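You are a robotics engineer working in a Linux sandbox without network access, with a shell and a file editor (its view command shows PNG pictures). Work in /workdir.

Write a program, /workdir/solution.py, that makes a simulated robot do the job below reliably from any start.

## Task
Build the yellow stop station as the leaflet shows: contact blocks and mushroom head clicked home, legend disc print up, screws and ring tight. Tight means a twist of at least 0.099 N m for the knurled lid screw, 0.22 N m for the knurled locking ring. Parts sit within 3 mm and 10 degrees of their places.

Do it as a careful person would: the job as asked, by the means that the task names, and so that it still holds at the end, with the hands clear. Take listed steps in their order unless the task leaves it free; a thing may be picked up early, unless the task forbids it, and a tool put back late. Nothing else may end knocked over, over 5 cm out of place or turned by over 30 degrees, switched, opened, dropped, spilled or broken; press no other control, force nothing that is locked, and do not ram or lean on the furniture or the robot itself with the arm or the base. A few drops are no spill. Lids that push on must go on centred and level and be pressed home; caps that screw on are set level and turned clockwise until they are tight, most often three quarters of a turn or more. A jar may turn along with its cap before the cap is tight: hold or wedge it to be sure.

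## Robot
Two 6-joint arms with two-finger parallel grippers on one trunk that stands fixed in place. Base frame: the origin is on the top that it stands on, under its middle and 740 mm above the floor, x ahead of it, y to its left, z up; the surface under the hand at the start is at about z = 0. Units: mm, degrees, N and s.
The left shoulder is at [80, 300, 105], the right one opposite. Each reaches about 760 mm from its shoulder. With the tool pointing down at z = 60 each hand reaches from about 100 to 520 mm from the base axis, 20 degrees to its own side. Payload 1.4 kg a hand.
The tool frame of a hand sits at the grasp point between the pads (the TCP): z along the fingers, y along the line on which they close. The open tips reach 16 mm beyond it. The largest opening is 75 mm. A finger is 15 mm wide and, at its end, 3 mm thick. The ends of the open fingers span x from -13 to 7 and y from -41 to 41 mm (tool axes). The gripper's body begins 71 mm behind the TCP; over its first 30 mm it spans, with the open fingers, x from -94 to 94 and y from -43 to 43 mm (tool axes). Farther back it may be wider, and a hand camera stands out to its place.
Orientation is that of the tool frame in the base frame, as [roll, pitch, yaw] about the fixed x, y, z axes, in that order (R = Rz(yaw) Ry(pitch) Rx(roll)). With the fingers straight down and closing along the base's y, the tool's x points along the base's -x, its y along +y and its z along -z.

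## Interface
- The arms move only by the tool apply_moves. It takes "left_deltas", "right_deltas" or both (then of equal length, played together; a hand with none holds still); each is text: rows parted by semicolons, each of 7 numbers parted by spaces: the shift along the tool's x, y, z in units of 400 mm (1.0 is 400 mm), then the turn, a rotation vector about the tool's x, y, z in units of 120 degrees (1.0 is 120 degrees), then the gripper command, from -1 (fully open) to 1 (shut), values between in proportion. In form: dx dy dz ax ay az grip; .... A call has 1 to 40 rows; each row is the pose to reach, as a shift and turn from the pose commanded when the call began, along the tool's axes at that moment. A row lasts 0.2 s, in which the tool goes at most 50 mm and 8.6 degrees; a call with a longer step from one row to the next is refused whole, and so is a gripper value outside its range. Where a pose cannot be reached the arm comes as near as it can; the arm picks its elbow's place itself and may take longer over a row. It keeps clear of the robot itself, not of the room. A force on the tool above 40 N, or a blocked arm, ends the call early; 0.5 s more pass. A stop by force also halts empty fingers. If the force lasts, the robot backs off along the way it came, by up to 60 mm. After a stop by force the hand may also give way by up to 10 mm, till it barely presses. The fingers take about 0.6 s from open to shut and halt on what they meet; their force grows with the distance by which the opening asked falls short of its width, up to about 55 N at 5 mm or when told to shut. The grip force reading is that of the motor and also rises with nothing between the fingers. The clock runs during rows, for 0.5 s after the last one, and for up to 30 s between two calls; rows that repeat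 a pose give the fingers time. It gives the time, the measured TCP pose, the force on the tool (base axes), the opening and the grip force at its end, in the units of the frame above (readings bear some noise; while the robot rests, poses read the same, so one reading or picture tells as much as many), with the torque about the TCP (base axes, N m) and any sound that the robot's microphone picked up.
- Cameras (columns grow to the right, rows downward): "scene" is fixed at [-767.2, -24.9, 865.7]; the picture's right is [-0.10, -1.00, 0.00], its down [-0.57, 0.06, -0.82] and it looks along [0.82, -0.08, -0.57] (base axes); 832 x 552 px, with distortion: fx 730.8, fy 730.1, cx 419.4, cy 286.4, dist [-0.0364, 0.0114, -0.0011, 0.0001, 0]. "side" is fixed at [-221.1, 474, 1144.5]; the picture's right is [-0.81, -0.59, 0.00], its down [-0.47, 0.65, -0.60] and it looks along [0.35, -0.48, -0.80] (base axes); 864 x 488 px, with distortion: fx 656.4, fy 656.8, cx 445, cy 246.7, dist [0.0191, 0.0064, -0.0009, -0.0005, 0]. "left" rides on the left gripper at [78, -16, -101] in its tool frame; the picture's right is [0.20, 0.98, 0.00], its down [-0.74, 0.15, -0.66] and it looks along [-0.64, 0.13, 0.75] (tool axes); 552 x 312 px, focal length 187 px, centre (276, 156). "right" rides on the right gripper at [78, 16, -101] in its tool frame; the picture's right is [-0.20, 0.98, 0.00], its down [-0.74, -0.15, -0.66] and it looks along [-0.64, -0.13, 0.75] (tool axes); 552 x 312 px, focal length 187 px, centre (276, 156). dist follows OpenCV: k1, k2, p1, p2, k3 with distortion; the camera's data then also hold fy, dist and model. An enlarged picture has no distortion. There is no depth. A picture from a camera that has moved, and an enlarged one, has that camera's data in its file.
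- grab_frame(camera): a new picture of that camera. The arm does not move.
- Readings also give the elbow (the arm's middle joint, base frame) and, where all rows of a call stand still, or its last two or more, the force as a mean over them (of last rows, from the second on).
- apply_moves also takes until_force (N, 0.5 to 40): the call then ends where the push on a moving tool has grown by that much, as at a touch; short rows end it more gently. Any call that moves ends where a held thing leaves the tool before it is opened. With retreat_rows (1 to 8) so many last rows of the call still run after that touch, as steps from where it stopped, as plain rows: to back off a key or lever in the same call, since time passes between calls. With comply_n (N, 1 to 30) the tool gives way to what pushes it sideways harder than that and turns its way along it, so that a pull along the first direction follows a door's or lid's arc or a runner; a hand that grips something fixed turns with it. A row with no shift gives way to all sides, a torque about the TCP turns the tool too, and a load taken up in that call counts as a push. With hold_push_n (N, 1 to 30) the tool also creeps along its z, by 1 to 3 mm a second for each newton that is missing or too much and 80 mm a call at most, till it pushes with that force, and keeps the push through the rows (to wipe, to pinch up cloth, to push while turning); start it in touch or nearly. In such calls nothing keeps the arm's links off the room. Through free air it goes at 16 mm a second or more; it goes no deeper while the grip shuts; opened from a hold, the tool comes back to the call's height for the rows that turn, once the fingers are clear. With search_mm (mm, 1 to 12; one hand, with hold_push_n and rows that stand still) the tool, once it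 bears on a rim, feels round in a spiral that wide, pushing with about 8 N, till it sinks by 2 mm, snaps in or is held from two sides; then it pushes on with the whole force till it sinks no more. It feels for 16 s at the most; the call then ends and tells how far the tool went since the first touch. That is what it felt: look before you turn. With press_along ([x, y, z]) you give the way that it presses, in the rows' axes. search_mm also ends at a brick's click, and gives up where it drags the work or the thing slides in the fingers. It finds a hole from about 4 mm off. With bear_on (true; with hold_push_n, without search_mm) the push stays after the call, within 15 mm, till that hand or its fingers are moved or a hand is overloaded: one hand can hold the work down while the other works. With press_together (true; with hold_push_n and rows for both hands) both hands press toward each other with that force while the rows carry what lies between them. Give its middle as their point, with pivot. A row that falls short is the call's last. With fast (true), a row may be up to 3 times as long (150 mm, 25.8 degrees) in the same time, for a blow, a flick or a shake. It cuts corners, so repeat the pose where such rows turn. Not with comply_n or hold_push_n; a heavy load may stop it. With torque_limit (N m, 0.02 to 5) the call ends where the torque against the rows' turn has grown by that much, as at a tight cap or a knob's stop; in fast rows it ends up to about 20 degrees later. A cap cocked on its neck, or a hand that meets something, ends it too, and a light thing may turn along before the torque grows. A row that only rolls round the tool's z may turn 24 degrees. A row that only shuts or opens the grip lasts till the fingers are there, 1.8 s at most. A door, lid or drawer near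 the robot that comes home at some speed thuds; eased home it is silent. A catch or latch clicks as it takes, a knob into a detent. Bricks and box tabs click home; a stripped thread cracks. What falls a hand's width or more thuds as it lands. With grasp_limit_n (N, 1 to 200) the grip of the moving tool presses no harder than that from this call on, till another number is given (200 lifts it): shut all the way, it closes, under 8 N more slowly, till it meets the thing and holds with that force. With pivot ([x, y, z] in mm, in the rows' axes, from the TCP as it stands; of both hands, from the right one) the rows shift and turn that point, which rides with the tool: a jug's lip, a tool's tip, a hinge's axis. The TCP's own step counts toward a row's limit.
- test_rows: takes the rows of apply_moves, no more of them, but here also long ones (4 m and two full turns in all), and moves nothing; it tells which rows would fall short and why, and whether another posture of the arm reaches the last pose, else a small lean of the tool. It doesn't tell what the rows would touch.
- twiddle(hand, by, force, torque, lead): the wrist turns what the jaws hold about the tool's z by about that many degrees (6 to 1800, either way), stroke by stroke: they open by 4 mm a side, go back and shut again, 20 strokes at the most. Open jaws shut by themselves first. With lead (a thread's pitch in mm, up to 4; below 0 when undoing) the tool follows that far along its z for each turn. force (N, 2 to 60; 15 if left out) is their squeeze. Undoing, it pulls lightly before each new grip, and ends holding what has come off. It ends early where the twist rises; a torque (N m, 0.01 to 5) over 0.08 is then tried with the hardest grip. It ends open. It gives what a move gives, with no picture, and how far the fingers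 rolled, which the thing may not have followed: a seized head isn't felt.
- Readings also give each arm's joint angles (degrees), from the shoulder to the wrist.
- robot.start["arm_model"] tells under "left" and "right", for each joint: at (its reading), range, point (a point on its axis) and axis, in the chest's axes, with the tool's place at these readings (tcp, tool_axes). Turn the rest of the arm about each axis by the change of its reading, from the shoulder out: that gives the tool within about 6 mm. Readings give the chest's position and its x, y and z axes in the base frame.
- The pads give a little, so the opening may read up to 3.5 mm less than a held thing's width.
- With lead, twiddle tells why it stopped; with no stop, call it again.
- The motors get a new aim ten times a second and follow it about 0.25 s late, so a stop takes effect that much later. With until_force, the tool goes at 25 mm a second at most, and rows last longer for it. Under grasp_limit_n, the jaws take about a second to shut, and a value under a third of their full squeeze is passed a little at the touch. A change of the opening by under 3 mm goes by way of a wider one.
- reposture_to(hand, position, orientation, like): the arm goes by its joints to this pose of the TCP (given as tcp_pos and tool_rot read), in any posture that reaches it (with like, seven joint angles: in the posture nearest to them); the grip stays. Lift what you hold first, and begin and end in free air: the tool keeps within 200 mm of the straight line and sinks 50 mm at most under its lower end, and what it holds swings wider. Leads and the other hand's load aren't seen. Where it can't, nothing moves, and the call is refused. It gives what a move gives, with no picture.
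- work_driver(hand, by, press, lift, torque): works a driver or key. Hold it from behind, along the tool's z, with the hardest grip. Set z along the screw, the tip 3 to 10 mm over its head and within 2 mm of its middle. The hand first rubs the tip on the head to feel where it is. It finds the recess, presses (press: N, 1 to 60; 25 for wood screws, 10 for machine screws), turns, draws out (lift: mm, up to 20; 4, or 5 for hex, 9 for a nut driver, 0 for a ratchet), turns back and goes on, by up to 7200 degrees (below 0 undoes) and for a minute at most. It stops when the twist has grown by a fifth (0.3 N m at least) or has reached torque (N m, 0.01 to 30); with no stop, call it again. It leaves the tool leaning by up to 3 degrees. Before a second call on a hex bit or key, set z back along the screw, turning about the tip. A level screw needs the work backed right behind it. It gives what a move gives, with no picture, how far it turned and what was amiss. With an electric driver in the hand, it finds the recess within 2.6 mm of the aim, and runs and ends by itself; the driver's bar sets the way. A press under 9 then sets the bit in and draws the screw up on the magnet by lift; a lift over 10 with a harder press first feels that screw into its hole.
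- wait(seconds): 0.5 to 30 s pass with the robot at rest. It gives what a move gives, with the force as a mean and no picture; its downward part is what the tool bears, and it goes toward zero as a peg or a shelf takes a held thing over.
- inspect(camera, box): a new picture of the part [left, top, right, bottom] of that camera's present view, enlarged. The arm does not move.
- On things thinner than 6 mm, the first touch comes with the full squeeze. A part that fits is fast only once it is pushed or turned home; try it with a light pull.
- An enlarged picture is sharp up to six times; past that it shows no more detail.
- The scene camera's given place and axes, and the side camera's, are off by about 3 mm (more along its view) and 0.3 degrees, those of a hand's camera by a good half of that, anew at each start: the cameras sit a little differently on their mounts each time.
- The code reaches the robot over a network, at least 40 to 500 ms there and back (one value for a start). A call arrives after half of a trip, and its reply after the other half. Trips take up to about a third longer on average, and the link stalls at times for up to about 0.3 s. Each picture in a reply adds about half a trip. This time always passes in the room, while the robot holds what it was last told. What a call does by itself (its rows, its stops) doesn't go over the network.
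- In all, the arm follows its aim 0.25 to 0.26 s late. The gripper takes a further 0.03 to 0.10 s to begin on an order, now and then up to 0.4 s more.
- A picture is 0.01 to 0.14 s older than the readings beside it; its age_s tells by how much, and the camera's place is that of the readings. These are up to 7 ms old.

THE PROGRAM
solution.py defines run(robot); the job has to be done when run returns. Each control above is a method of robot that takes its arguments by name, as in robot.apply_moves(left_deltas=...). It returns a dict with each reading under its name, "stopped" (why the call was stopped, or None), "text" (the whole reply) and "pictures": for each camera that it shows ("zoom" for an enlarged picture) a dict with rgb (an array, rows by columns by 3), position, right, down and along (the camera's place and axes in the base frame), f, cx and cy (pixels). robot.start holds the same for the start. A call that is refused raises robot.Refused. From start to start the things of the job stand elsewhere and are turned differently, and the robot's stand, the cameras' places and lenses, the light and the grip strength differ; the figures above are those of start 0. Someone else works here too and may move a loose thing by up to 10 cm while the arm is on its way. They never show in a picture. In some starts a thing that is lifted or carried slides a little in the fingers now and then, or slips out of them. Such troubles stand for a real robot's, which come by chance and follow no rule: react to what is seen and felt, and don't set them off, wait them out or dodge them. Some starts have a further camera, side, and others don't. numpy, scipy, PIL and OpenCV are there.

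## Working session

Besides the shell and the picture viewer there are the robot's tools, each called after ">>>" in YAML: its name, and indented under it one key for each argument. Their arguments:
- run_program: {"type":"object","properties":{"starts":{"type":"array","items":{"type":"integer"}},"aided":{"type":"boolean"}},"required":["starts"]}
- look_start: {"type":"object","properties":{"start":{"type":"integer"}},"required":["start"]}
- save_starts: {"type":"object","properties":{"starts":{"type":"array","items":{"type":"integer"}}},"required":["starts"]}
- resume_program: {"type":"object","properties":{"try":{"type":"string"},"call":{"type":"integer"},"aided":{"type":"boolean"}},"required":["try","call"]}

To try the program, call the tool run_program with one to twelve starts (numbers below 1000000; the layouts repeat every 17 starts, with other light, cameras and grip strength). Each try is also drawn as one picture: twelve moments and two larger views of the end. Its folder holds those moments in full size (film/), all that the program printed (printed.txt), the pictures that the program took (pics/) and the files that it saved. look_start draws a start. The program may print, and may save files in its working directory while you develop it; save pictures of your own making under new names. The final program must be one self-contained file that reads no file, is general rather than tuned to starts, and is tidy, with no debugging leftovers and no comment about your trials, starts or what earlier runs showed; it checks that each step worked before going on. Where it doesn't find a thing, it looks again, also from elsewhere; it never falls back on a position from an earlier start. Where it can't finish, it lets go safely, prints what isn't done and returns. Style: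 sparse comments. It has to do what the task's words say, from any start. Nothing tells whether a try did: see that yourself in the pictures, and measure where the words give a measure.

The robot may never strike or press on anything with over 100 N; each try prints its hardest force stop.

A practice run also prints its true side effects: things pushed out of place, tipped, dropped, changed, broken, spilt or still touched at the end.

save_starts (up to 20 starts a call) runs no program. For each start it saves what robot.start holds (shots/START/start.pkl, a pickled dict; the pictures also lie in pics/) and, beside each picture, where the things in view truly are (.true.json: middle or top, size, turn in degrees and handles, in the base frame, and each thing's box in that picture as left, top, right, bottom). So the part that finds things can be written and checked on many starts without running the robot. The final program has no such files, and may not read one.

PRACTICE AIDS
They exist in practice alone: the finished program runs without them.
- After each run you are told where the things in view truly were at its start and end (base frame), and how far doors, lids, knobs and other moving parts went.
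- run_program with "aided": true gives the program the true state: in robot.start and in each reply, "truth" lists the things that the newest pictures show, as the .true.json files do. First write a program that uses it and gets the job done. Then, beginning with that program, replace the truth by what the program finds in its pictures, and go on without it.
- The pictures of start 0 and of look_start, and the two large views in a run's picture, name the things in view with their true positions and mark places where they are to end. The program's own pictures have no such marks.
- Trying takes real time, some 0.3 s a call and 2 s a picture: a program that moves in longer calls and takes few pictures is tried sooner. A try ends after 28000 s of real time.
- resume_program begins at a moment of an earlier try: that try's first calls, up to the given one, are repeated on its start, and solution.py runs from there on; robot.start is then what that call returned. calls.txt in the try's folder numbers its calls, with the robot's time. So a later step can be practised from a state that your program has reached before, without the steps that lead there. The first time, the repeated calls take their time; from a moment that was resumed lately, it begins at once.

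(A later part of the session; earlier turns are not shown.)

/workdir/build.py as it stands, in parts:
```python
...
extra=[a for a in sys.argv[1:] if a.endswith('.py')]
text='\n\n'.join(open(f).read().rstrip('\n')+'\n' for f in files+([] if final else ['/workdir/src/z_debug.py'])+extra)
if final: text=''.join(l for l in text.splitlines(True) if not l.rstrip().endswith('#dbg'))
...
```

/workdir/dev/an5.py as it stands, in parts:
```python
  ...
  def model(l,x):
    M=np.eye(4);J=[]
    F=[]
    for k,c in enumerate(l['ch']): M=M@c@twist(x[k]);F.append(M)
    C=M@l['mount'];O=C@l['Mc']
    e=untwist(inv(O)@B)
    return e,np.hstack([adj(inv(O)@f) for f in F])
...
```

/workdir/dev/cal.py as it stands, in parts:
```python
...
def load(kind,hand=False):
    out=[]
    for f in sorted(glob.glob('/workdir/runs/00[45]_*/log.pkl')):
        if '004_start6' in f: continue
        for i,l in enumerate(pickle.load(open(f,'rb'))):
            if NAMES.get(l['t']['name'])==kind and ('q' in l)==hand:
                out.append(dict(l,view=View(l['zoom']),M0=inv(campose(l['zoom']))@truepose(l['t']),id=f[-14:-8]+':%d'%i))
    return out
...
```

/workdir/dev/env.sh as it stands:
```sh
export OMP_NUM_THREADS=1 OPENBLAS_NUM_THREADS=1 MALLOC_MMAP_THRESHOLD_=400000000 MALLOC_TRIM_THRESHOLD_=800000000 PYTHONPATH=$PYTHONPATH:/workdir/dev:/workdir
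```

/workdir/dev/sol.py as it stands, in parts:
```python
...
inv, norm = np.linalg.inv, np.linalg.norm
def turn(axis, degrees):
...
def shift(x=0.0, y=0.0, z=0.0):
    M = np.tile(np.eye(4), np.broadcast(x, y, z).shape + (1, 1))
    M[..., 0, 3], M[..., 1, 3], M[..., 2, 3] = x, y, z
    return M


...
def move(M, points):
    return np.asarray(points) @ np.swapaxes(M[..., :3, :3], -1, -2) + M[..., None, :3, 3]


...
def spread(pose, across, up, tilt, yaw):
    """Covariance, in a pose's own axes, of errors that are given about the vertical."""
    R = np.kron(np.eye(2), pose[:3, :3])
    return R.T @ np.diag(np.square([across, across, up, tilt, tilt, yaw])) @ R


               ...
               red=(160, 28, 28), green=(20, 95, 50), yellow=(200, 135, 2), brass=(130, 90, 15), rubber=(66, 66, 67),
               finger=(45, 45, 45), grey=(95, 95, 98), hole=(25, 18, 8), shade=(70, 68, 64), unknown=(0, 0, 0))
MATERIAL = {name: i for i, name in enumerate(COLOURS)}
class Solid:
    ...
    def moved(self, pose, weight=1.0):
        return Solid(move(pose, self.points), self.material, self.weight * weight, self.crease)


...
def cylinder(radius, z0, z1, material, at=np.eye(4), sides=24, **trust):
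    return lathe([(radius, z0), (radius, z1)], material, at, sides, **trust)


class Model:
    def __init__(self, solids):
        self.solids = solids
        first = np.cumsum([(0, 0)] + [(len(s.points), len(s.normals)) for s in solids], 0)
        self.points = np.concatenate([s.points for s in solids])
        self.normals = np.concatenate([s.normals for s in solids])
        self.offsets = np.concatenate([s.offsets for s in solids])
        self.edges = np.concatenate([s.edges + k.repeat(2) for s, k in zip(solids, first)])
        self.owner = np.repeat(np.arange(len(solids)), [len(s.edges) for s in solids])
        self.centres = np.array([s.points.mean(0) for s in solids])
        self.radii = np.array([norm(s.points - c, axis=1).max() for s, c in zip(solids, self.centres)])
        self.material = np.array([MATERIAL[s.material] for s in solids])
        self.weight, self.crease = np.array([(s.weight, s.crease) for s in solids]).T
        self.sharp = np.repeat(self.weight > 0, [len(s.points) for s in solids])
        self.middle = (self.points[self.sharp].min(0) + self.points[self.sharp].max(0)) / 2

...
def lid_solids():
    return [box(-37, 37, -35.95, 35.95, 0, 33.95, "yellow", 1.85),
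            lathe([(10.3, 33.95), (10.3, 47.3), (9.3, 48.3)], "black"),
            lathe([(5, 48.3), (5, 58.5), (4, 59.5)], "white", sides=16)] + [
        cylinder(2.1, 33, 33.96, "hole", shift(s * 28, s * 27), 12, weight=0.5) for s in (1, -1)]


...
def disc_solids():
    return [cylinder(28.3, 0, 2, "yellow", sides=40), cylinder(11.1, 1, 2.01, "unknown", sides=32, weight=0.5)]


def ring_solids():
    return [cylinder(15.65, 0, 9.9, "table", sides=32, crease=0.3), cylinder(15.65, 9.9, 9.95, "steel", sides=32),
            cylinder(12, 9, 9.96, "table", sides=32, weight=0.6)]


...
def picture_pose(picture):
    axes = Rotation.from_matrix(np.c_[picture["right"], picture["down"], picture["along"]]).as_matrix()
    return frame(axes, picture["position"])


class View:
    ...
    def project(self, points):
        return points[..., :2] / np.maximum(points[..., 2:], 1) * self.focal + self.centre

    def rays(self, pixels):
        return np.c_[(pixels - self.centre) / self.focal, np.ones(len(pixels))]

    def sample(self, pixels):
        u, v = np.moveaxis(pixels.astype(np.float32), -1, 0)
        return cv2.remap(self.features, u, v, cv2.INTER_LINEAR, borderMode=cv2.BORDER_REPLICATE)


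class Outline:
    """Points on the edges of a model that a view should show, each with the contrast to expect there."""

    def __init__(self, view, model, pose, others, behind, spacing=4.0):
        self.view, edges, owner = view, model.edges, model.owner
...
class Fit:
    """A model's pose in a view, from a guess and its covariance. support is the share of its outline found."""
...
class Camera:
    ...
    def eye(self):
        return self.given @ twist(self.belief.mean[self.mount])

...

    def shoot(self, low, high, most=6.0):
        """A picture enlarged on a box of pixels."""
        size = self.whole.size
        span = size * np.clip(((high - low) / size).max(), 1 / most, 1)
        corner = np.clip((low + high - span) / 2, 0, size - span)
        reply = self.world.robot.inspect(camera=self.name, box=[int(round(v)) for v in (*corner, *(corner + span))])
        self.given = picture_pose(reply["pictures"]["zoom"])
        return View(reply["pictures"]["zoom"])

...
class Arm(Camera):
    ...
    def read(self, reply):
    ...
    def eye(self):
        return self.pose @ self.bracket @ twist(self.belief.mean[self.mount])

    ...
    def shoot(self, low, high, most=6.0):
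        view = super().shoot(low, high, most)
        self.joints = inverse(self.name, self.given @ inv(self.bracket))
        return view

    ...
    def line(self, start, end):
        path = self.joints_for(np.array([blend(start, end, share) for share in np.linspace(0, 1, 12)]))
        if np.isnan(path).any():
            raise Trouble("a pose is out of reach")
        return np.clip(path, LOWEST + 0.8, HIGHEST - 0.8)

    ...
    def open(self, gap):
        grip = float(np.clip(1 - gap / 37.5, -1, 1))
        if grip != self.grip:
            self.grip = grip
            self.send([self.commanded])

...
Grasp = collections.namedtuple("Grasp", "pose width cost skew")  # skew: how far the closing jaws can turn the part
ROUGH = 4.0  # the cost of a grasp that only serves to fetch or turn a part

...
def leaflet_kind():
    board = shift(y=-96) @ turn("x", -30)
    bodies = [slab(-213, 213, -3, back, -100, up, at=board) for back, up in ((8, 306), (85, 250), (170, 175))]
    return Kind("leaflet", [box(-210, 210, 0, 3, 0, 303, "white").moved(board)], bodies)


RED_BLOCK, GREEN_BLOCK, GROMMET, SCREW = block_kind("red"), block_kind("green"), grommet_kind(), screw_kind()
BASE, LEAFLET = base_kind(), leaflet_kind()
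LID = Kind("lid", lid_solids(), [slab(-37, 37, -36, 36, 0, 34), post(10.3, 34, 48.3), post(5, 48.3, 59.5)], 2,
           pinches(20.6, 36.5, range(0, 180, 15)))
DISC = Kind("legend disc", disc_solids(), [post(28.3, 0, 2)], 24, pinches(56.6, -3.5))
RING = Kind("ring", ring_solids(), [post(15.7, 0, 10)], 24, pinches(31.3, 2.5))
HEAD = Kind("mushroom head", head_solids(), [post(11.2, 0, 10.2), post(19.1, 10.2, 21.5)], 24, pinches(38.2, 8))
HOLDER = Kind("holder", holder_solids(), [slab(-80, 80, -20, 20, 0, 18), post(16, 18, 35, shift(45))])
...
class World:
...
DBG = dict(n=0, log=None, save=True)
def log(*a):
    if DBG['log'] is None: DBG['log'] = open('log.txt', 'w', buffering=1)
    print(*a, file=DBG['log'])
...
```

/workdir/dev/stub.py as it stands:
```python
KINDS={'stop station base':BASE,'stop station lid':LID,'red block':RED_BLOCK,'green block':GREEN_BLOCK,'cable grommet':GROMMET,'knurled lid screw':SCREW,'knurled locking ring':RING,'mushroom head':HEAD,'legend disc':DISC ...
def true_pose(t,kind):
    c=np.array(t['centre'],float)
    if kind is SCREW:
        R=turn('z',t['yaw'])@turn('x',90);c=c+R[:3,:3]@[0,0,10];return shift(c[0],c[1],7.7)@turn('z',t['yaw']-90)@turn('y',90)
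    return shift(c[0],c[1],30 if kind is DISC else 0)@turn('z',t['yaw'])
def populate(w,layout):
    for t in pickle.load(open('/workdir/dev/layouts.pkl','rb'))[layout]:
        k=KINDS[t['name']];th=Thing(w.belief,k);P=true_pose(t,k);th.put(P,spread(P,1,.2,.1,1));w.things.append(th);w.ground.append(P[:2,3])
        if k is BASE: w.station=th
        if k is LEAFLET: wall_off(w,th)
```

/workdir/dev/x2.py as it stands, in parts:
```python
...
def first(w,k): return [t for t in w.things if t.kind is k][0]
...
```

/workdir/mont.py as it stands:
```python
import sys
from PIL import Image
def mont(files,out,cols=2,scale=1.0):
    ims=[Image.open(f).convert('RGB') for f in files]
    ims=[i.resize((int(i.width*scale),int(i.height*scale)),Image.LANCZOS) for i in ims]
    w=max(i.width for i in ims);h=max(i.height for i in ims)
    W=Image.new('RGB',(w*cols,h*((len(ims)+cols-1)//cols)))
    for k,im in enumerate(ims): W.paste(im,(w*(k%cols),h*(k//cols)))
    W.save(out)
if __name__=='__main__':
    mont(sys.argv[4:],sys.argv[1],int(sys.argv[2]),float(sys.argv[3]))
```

View /tmp/a.png

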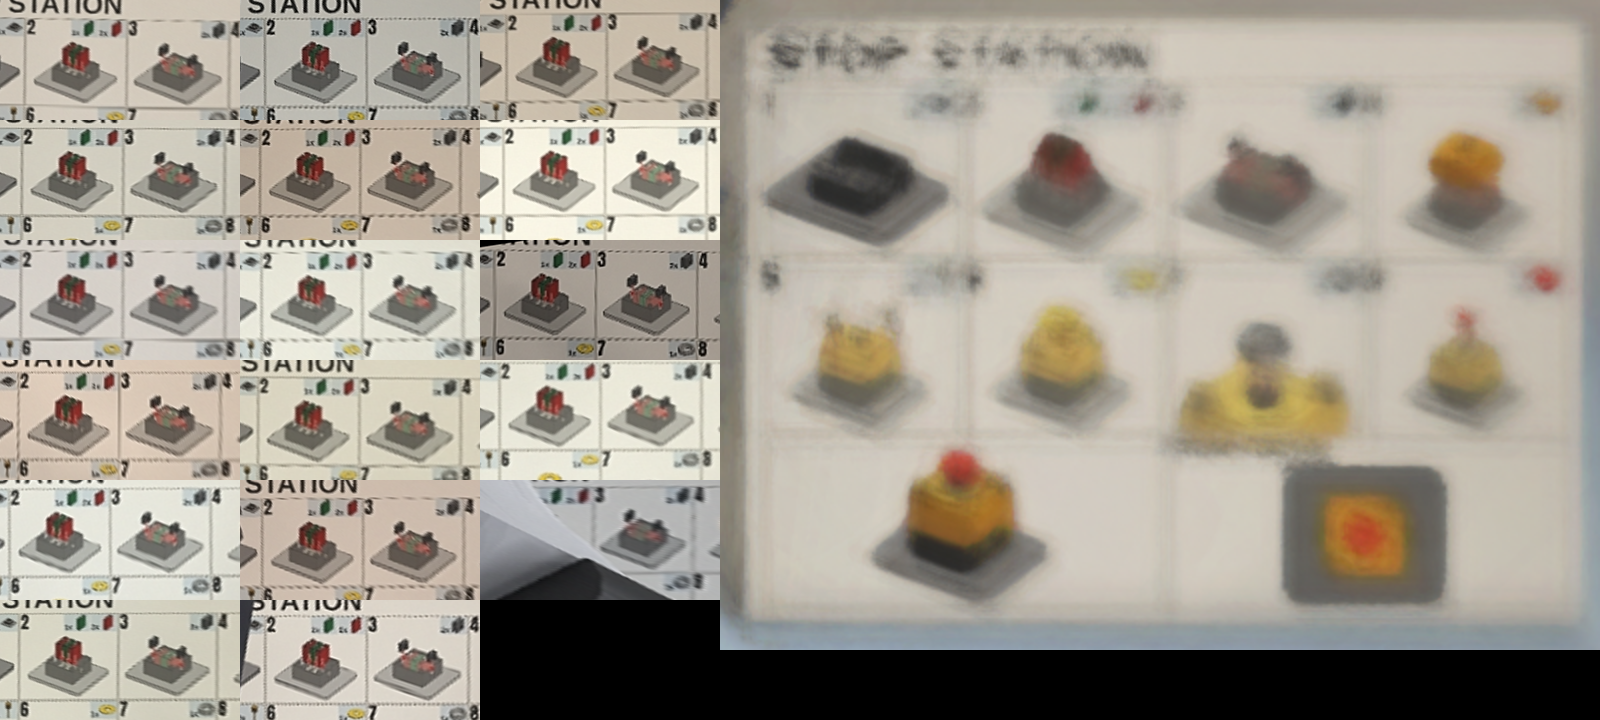

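```bash
cd /workdir && . dev/env.sh && cat > /tmp/t.py <<'EOF'
exec(open('/workdir/dev/sol.py').read())
def table_tone(view,eye):
    grid=np.stack(np.meshgrid(np.arange(0,600,8.),np.arange(-600,600,8.),[0.]),-1).reshape(-1,3)
    X=move(inv(eye),grid);px=view.project(X);ok=(X[:,2]>50)&((px>0)&(px<view.size-1)).all(1)
    f=view.sample(px[ok][None])[0];f=f[f[:,0]>np.percentile(f[:,0],30)]
    s=f[:,1]+f[:,2];return np.median(f[s<np.percentile(s,15)+.1],0)
out=[]
for s in range(34):
    st=pickle.load(open(f'shots/{s}/start.pkl','rb'));line=[]
    for c in ('scene','side','right','left'):
        p=st['pictures'][c];V=View(p);t=table_tone(V,picture_pose(p));line.append(t)
        if (s,c) in ((4,'scene'),(21,'side'),(10,'scene'),(11,'side'),(4,'right'),(10,'right'),(27,'right')):
            f=V.features-t;a,b=f[...,1]-.17,f[...,2]-.25
            im=np.zeros(f.shape,np.uint8)+np.uint8([0,0,120]);g=(f[...,1]*.17+f[...,2]*.25)/(.17**2+.25**2)
            im[:]=np.clip(g,0,1)[...,None]*[200,200,100]+[0,0,100]
            im[(f[...,0]<-.85)]=0;im[(a>.6)&(a>.95*b)]=255,0,0;im[(b>.5)&(a<.95*b)&(a>-.5)]=255,200,0;im[a<-.6]=0,255,0
            Image.fromarray(im).save(f'/tmp/c{len(out)}.png');out.append(f'/tmp/c{len(out)}.png')
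    if s%3==0: print(s,*line)
print(out)
EOF
python3 /tmp/t.py;python3 mont.py /tmp/a.png 3 0.75 /tmp/c[0-6].png
```

```text
0 [ 5.28 -0.1  -0.14] [ 5.52 -0.12 -0.12] [ 5.22 -0.12 -0.16] [ 5.28 -0.09 -0.2 ]
3 [ 5.18 -0.1  -0.19] [ 5.24 -0.18 -0.24] [ 5.27 -0.12 -0.22] [ 5.27 -0.13 -0.22]
6 [ 5.25 -0.07 -0.13] [ 5.31 -0.11 -0.18] [ 5.13 -0.05 -0.12] [ 5.16 -0.1  -0.15]
9 [ 5.18 -0.14 -0.16] [ 5.15 -0.06 -0.06] [ 5.03 -0.16 -0.2 ] [ 5.23 -0.13 -0.14]
12 [ 5.21 -0.11 -0.14] [ 5.31 -0.15 -0.22] [ 5.09 -0.1  -0.14] [ 5.27 -0.13 -0.18]
15 [ 5.34 -0.12 -0.14] [ 5.28 -0.08 -0.18] [ 5.29 -0.13 -0.15] [ 5.28 -0.08 -0.14]
18 [ 5.22 -0.13 -0.18] [ 5.25 -0.06 -0.08] [ 5.26 -0.13 -0.15] [ 5.34 -0.13 -0.18]
21 [ 5.15 -0.07 -0.07] [ 5.14 -0.05 -0.08] [ 5.05 -0.1  -0.1 ] [ 5.4  -0.14 -0.16]
24 [ 5.4  -0.13 -0.14] [ 5.15 -0.09 -0.1 ] [ 5.15 -0.13 -0.17] [ 5.12 -0.1  -0.12]
27 [ 5.27 -0.12 -0.12] [ 5.3  -0.11 -0.1 ] [ 5.38 -0.1  -0.07] [ 5.38 -0.11 -0.13]
30 [ 5.14 -0.05 -0.1 ] [ 5.22 -0.05 -0.1 ] [ 5.27 -0.09 -0.14] [ 5.06 -0.05 -0.07]
33 [ 5.18 -0.13 -0.17] [ 5.18 -0.08 -0.09] [ 5.27 -0.1  -0.15] [ 5.2  -0.09 -0.13]
['/tmp/c0.png', '/tmp/c1.png', '/tmp/c2.png', '/tmp/c3.png', '/tmp/c4.png', '/tmp/c5.png', '/tmp/c6.png']
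```

View /tmp/a.png

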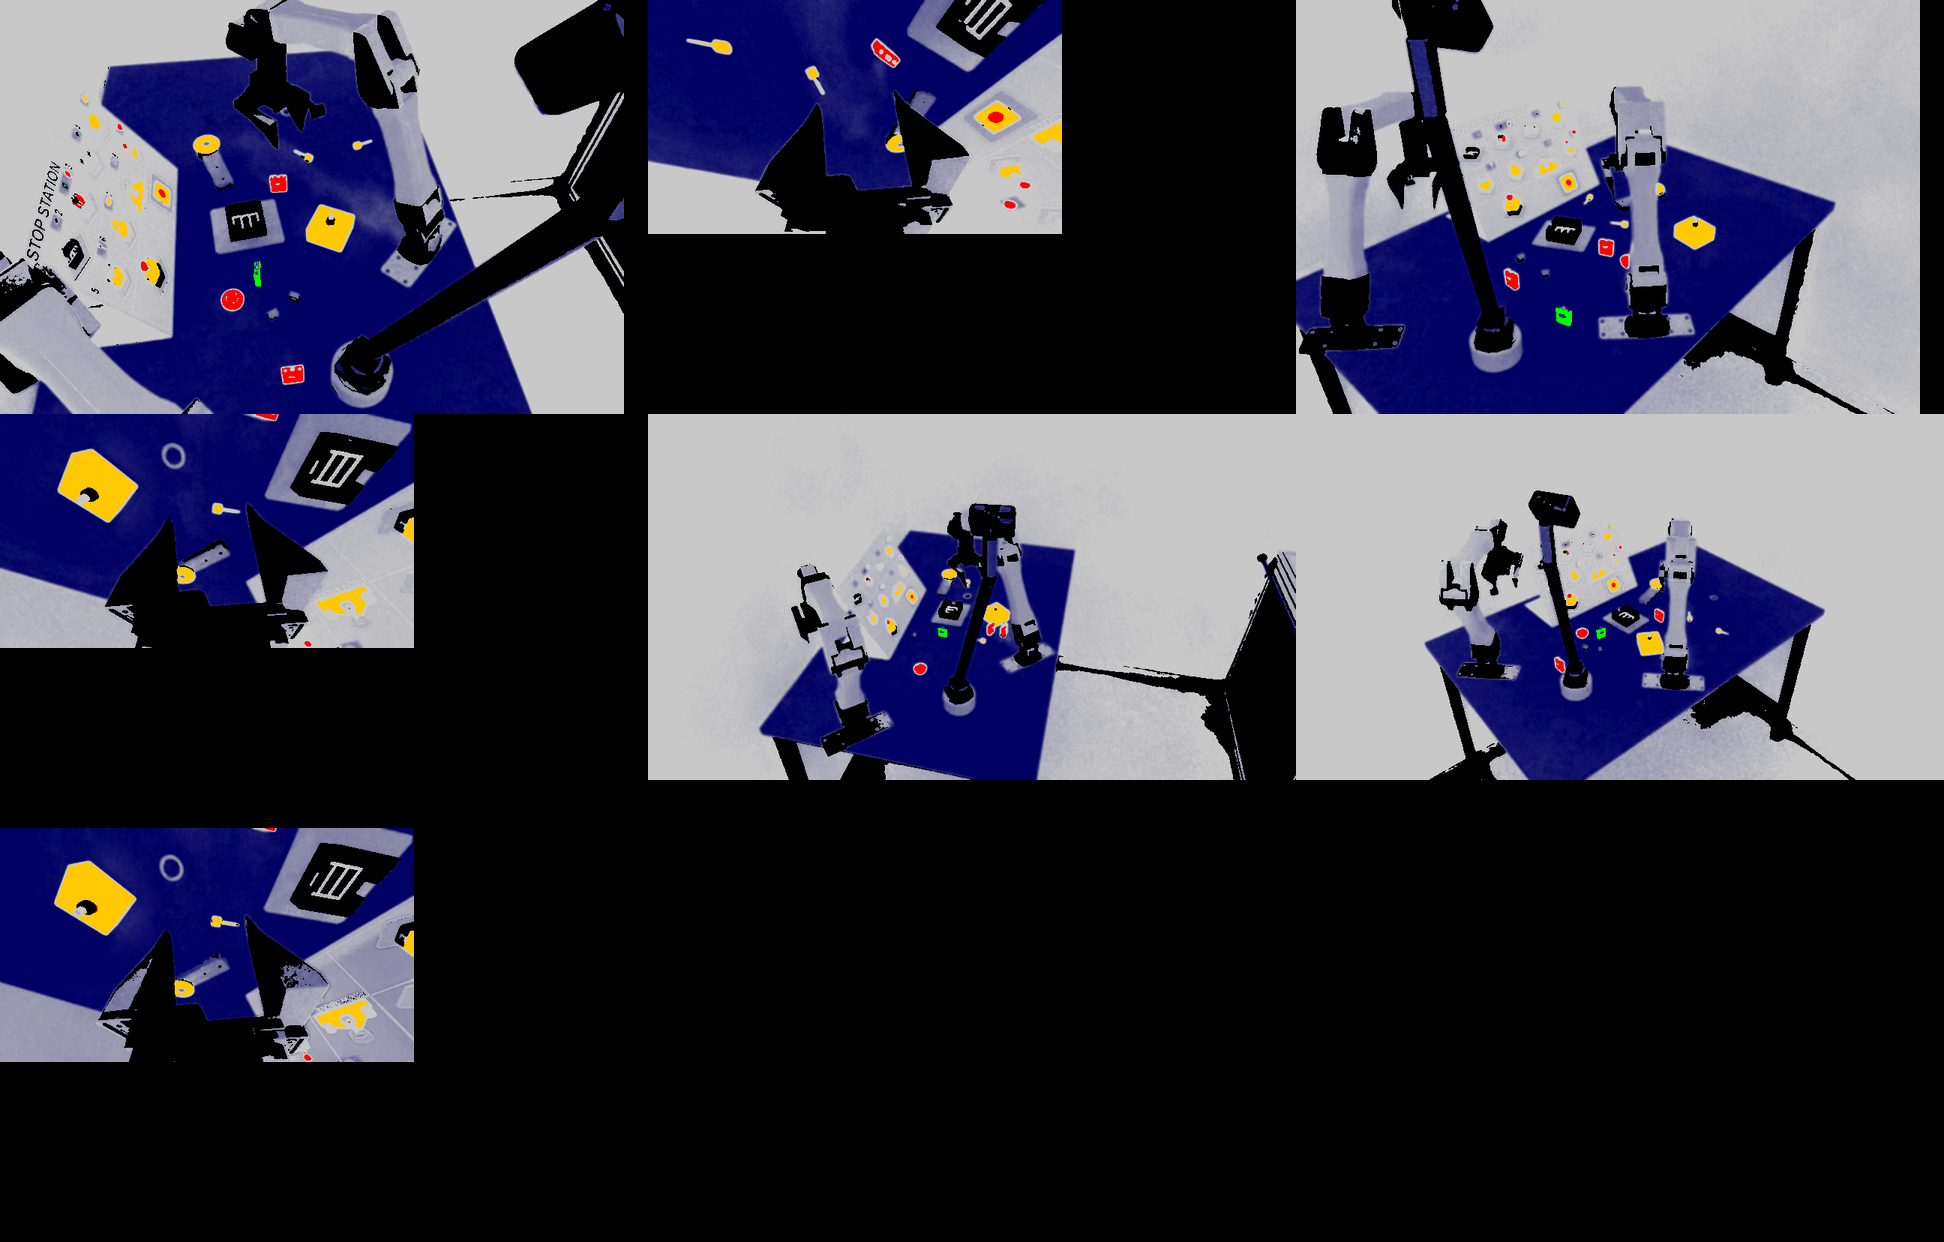

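```bash
cd /workdir && . dev/env.sh && git mv 2>/dev/null; mv src/h_job.py src/j_job.py && cat > src/h_search.py <<'EOF'
# ---------------------------------------------------------------------------------------------- finding things

# For each kind: the colour class that gives it away, the materials that show it, and that patch's height and radius.
SIGNS = {BASE: ("dark", ["black"], 30, 36), LID: ("yellow", ["yellow"], 25, 36), DISC: ("yellow", ["lemon"], 31, 25),
         HEAD: ("red", ["red"], 17, 17), RED_BLOCK: ("red", ["red"], 22, 14), GREEN_BLOCK: ("green", ["green"], 22, 14),
         SCREW: ("yellow", ["brass"], 8, 8), HOLDER: ("drab", ["grey"], 14, 24), GROMMET: ("drab", ["rubber"], 10, 9),
         RING: ("grey", ["steel"], 10, 15)}
LEAFLET_PRINT = [(153, 0, 235), (-48, 0, 143), (-149, 0, 138), (56, 0, 111), (-100, 0, 61), (102, 0, 48)]  # yellow
CELL = 3.0
CELLS = np.stack(np.meshgrid(np.arange(-120, 780, CELL), np.arange(-750, 750, CELL)), -1)


def table_tone(view, eye):
    """The features of the table, which is the bluest large surface."""
    f = view.sample_at(move(inv(eye), np.insert(CELLS[50:-50:3, 40:-60:3], 2, 0, -1)), view.features, np.nan)
    f = f[~np.isnan(f[..., 0])]
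    f = f[f[:, 0] > np.percentile(f[:, 0], 30)]
    warmth = f[:, 1] + f[:, 2]
    return np.median(f[warmth < np.percentile(warmth, 15) + 0.1], 0)


def colour_classes(view, tone):
    light, a, b = np.moveaxis(view.features - tone, -1, 0)
    plain, grey = (abs(a - 0.1) < 0.35) & (abs(b - 0.15) < 0.45), 1.9 * a + 2.7 * b
    light = light - np.percentile(np.r_[light[plain & (grey < 0.3) & (light > -0.7)], 0], 60)
    grey, dim = np.clip(grey / 0.5 - 0.3, 0, 1), np.clip(-light / 0.5 - 0.3, 0, 1)
    maps = dict(red=(a > 0.7) & (a > 0.95 * b), yellow=(b > 0.65) & (a < 0.95 * b) & (a > -0.3), green=a < -0.45,
                dark=plain * np.clip(-light / 0.4 - 1.4, 0, 1), drab=plain * np.maximum(dim, 0.7 * grey),
                grey=plain * grey * (light > -0.6), table=plain * (grey < 0.7) * (dim < 0.7))
    return {name: image.astype(np.float32) for name, image in maps.items()}


def leaflet_pose(world):
    """Searches the pose in which the leaflet's print and its lower edge match the fixed cameras' pictures."""
    spots = move(LEAFLET_BOARD, LEAFLET_PRINT)
    sheet = move(LEAFLET_BOARD, [(x, 0, z) for x in (-200, -20, 200) for z in (12, 90, 190)])
    front = np.array([(x, -112, 0) for x in (-205, -100, 0, 100, 205)])
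    sights = []
    for camera in world.fixed:
        view = camera.shoot()
        maps = colour_classes(view, table_tone(view, camera.eye))
        sights.append((view, inv(camera.eye), np.dstack([maps["yellow"], maps["table"]])))

    def match(x, y, yaw, blur):
        poses, score = shift(x, y) @ turn("z", yaw), 0
        for view, seen, maps in sights:
            maps = cv2.GaussianBlur(maps, (0, 0), blur)
            on, beside, ahead = (view.sample_at(move(seen @ poses, p), maps, 0) for p in (spots, sheet, front))
            score = score + np.sqrt(on[..., 0]).mean(1) - beside.sum(2).mean(1) / 2 + ahead[..., 1].mean(1) / 3
        return score / len(sights)

    guesses = np.array([(r * np.cos(a), r * np.sin(a), np.degrees(a) - 90 + turned) for r in range(360, 800, 20)
                        for a in np.arange(-0.9, 0.9, 20 / r) for turned in range(-70, 71, 7)])
    for step, blur in ((8, 7), (3, 4), (1, 2.5)):
        best = guesses[match(*guesses.T, blur).argmax()]
        guesses = best + np.array(list(itertools.product(range(-3, 4), repeat=3))) * [step, step, step / 3]
    log("  leaflet", best, match(*best[:, None], 2.5))  #dbg
    return shift(*best[:2]) @ turn("z", best[2]) if match(*best[:, None], 2.5)[0] > 0.3 else None


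def likely_spots(view, eye, maps, kind):
    """Places on the table with a patch of the kind's colour and size, the likeliest first."""
    colour, _, height, radius = SIGNS[kind]
    points = np.insert(CELLS, 2, height, -1)
    patch, table = (view.sample_at(move(inv(eye), points), maps[name], 0) for name in (colour, "table"))
    inner, outer = (cv2.GaussianBlur(patch, (0, 0), k * radius / CELL) for k in (0.6, 1.5))
    score = (inner - outer) * np.clip(cv2.GaussianBlur(table, (0, 0), 2 * radius / CELL) * 4 - 0.8, 0, 1)
    size = int(2 * radius / CELL) | 1
    peaks = (score > (0.04 if kind is RING else 0.12)) & (score == cv2.dilate(score, np.ones((size, size))))
    return points[peaks][np.argsort(-score[peaks])]


def silhouette(kind, pixels, size, band):
    """A template that weighs the patch of the kind's colour against a band round it."""
    image = np.zeros(size, np.uint8)
    for solid, corners in zip(kind.model.solids, np.split(pixels, kind.model.firsts)):
        if solid.weight > 0:
            cv2.fillConvexPoly(image, cv2.convexHull(np.int32(corners * 8)), 1 + (solid.material in SIGNS[kind][1]), shift=3)
    patch = np.float32(image == 2)
    rim = cv2.dilate(patch, np.ones((2 * band + 1,) * 2)) * (image == 0)
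    return patch / (patch.sum() + 1) - rim / (rim.sum() + 1)


def identify(view, eye, maps, kind, spot, others):
    """The pose near a spot in which a kind of thing explains the view best, and a score of 0 to 1."""
    colour, _, height, radius = SIGNS[kind]
    seen, hunches = inv(eye), []
    scale = view.focal / move(seen, [spot])[0, 2]
    shrink = min(1.0, (0.7 if radius > 20 else 1.4) / scale)
    reach = int(scale * shrink * (20 + (2.2 if kind is HOLDER else 0.5) * radius))
    half = int(scale * shrink * 1.5 * (norm(kind.model.points - kind.model.middle, axis=1).max() + 5))
    centre = view.project(move(seen, [spot]))[0]
    image = cv2.warpAffine(cv2.GaussianBlur(maps[colour], (0, 0), 0.4 / shrink),
                           np.c_[shrink * np.eye(2), half + reach - shrink * centre], (2 * (half + reach),) * 2)
    for number, rest in enumerate(kind.rests):
        found = []
        for yaw in np.arange(0, 360 / len(kind.turns) if rest[2, 2] ** 2 > 0.9 else 360, 15):
            pose = shift(*spot[:2]) @ turn("z", yaw) @ rest
            pixels = (view.project(move(seen @ pose, kind.model.points)) - centre) * shrink + half
            template = silhouette(kind, pixels, (2 * half, 2 * half), max(2, int(4 * scale * shrink)))
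            _, score, _, corner = cv2.minMaxLoc(cv2.matchTemplate(image, template, cv2.TM_CCORR))
            way = eye[:3, :3] @ view.rays([centre + (np.array(corner) - reach) / shrink])[0]
            place = eye[:3, 3] + way * (spot[2] - eye[2, 3]) / way[2]
            found.append((score, shift(*place - spot) @ pose, 0.06 * (number > 0)))
        scores = np.array([score for score, _, _ in found])
        hunches += [found[k] for k in np.flatnonzero((scores >= np.roll(scores, 1)) & (scores >= np.roll(scores, -1)))]
    best, best_pose = 0.0, None
    for score, pose, handicap in sorted(hunches, key=lambda hunch: hunch[2] - hunch[0])[:4]:
        if score > 0.2:
            fit = Fit(view, kind.model, seen @ pose, spread(pose, 3, 0.3, 0.3, 8), others, start=seen @ pose)
            debug_hunch(view, kind, score, fit, eye)  #dbg
            merit = (2 * fit.support + min(score / (0.5 if colour in ("drab", "grey") else 0.8), 1)) / 3 - handicap
            if merit > best and fit.support > 0.55:
                best, best_pose = merit, eye @ fit.pose
    return best_pose, best
EOF
python3 - <<'EOF'
p='src/b_shapes.py';s=open(p).read()
s=s.replace('''finger=(45, 45, 45), grey=(95, 95, 98), hole=(25, 18, 8), shade=(70, 68, 64), unknown=(0, 0, 0))''','''lemon=(170, 150, 10), finger=(45, 45, 45), grey=(95, 95, 98), hole=(25, 18, 8), shade=(70, 68, 64),
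               unknown=(0, 0, 0))''')
s=s.replace('cylinder(28.3, 0, 2, "yellow"','cylinder(28.3, 0, 2, "lemon"')
s=s.replace('cylinder(12, 9, 9.96, "table", sides=32, weight=0.6)','cylinder(11.6, 9, 9.96, "table", sides=32, weight=0.25)')
s=s.replace('shift(s * 28, s * 27), 12, weight=0.5)','shift(s * 28, s * 27), 12, weight=1.2)')
s=s.replace('''        self.points = np.concatenate([s.points for s in solids])
''','''        self.points, self.firsts = np.concatenate([s.points for s in solids]), first[1:-1, 0]
''')
open(p,'w').write(s)
p='src/c_vision.py';s=open(p).read()
s=s.replace('''        return cv2.remap(self.features, u, v, cv2.INTER_LINEAR, borderMode=cv2.BORDER_REPLICATE)
''','''        return cv2.remap(self.features, u, v, cv2.INTER_LINEAR, borderMode=cv2.BORDER_REPLICATE)

    def sample_at(self, points, image, outside):
        """An image's values where a table of points appears."""
        u, v = np.moveaxis(np.clip(self.project(points), -9, 9999).astype(np.float32), -1, 0)
        return cv2.remap(image, u, v, cv2.INTER_LINEAR, borderValue=(outside,) * 4)
''')
open(p,'w').write(s)
p='src/f_kinds.py';s=open(p).read()
s=s.replace('''    board = shift(y=-96) @ turn("x", -30)
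''','').replace("at=board","at=LEAFLET_BOARD").replace(".moved(board)",".moved(LEAFLET_BOARD)")
s=s.replace('''ROUGH = 4.0''','''LEAFLET_BOARD = shift(y=-96) @ turn("x", -30)
ROUGH = 4.0''')
open(p,'w').write(s)
p='src/d_world.py';s=open(p).read()
s=s.replace('''def shoot(self, low, high, most=6.0):
        """A picture enlarged on a box of pixels."""
        size = self.whole.size
        span = size * np.clip(((high - low) / size).max(), 1 / most, 1)''','''def shoot(self, low=0, high=1e4):
        """A picture enlarged on a box of pixels."""
        size = self.whole.size
        span = size * np.clip(((high - low) / size).max(), 1 / 6, 1)''')
open(p,'w').write(s)
p='src/e_arm.py';s=open(p).read()
s=s.replace('''shoot(self, low, high, most=6.0):
        view = super().shoot(low, high, most)''','''shoot(self, low=0, high=1e4):
        view = super().shoot(low, high)''')
open(p,'w').write(s)
open('src/z_debug.py','a').write('''def debug_hunch(view, kind, score, fit, eye):
    P = eye @ fit.pose
    if DBG.get('hunch'): log('      hunch', kind.name, P[:3, 3], 'up %.1f yaw %.0f' % (P[2, 2], np.degrees(np.arctan2(P[1, 1], P[0, 1])) - 90), 'tpl %.2f sup %.2f' % (score, fit.support))
''')
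EOF
python3 build.py lib; cat > dev/tleaf.py <<'EOF'
exec(open('/workdir/dev/sol.py').read());exec(open('/workdir/dev/stub.py').read())
L=pickle.load(open('/workdir/dev/layouts.pkl','rb'))
class R:
    def inspect(s,camera,box): return {'pictures':{'zoom':s.start['pictures'][camera]}}
for s in range(34):
    r=R();r.start=pickle.load(open(f'/workdir/shots/{s}/start.pkl','rb'));w=World(r);t=[t for t in L[s%17] if 'leaflet' in t['name']][0];o=[];t0=time.time()
    for cams in (w.fixed,w.fixed[:1],w.fixed[1:]):
        w.fixed=cams;got=[];log=lambda *a:got.append(a);leaflet_pose(w);o+=[(got[0][1]-[*t['centre'][:2],t['yaw']]).round(),got[0][2]]
    print(s,*o,'%.1fs'%(time.time()-t0))
EOF
python3 dev/tleaf.py
```

```text
1366 lines
0 [3. 1. 1.] [1.07] [18. -4. -1.] [1.09] [-2.  6.  1.] [1.11] 1.2s
1 [-4.  1. -0.] [1.07] [-4.  4. -0.] [1.23] [-2. -1.  0.] [0.92] 1.1s
2 [-2. -0.  1.] [1.19] [-2. -2. -0.] [1.2] [5. 2. 2.] [1.22] 1.0s
3 [ 5. -2.  1.] [1.15] [ 5. -2.  3.] [1.12] [-1.  1. -0.] [1.24] 0.8s
4 [11. -3.  1.] [1.12] [-5.  5.  0.] [1.22] [14. -3.  1.] [1.04] 0.8s
5 [ 6. -6.  1.] [1.03] [15. -9.  3.] [0.86] [ 8. -1.  1.] [1.25] 0.8s
6 [-4.  2.  0.] [1.12] [-7.  2.  0.] [1.21] [ 4.  2. -1.] [1.05] 0.8s
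7 [-8.  5.  0.] [1.21] [-8.  5.  0.] [1.21] [-8.  5.  0.] [1.2] 1.0s
8 [-2. 13. -1.] [0.9] [-213. -206.   40.] [0.53] [-1. 18. -1.] [1.25] 1.1s
9 [2. 1. 0.] [1.14] [2. 2. 1.] [1.2] [ 2. 13.  0.] [1.15] 1.1s
10 [11. -1.  1.] [0.99] [16.  7. -0.] [1.24] [2. 2. 0.] [0.83] 1.1s
11 [0. 2. 1.] [1.09] [-9. -3.  1.] [1.15] [-4.  9. -0.] [1.15] 1.1s
12 [-5.  8. -0.] [0.93] [-10.   8.  -1.] [0.77] [-5.  8.  1.] [1.15] 1.1s
13 [12. -6.  2.] [1.05] [13. -2.  2.] [1.23] [20. -8.  3.] [0.91] 1.0s
14 [5. 2. 0.] [0.68] [-273. -226.   -3.] [0.46] [2. 5. 1.] [0.96] 1.2s
15 [-10.   1.   1.] [1.19] [-13.   4.   1.] [1.24] [-8. -4.  1.] [1.18] 1.1s
16 [-10.   2.   1.] [1.06] [-19.  -0.  -0.] [1.03] [-8.  2.  1.] [1.13] 1.2s
17 [ 1. -5.  1.] [1.06] [-13.   4.  -0.] [1.16] [ 1. -2.  1.] [0.98] 1.1s
18 [-5.  2.  1.] [1.14] [-13.   2.   1.] [1.23] [4. 1. 2.] [1.17] 1.1s
19 [ 2. -6.  2.] [1.19] [ 5. -6.  2.] [1.16] [ 2. -1.  3.] [1.24] 1.1s
20 [-0.  3. -0.] [1.11] [15. -6.  1.] [1.22] [-0.  3. -0.] [1.01] 1.1s
21 [-13.   2.   0.] [1.12] [-16.   5.   0.] [1.22] [-14.  -0.   0.] [1.03] 0.9s
22 [-8. -3. -0.] [1.21] [-9. -2. -0.] [1.22] [-8.  3. -0.] [1.24] 1.1s
23 [-9.  7.  0.] [1.18] [-6.  4. -1.] [1.23] [-9.  9. -1.] [1.15] 1.2s
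24 [-2. -1.  0.] [1.15] [-2. -1. -1.] [1.23] [-9. -3. -1.] [1.12] 1.2s
25 [ 4. -7.  1.] [0.85] [-122. -269.   14.] [0.57] [ 4. -7.  2.] [1.25] 1.1s
26 [ 3. -3.  1.] [1.1] [-10. -10.   2.] [1.26] [ 2. 12. -0.] [1.15] 1.1s
27 [-6. -6.  0.] [1.17] [-15. -11.  -1.] [1.18] [-14.   5.  -1.] [1.22] 1.1s
28 [-4.  3.  0.] [1.1] [22.  2.  2.] [1.22] [-7.  3.  0.] [1.17] 1.0s
29 [1. 2. 0.] [1.17] [1. 5. 2.] [1.23] [-1.  4.  0.] [1.12] 0.9s
30 [ 7. -6.  2.] [0.82] [12.  1.  4.] [0.59] [-11.   6.   1.] [1.23] 1.0s
31 [-8.  3.  0.] [0.89] [-5.  3.  0.] [1.04] [-9. -3.  0.] [0.78] 1.0s
32 [-5.  9.  1.] [1.15] [-11.   9.   1.] [1.21] [ 3. 11.  0.] [1.18] 0.8s
33 [-8.  5. -0.] [1.02] [-1. 15. -1.] [1.07] [-11.   5.  -0.] [1.09] 0.9s
```

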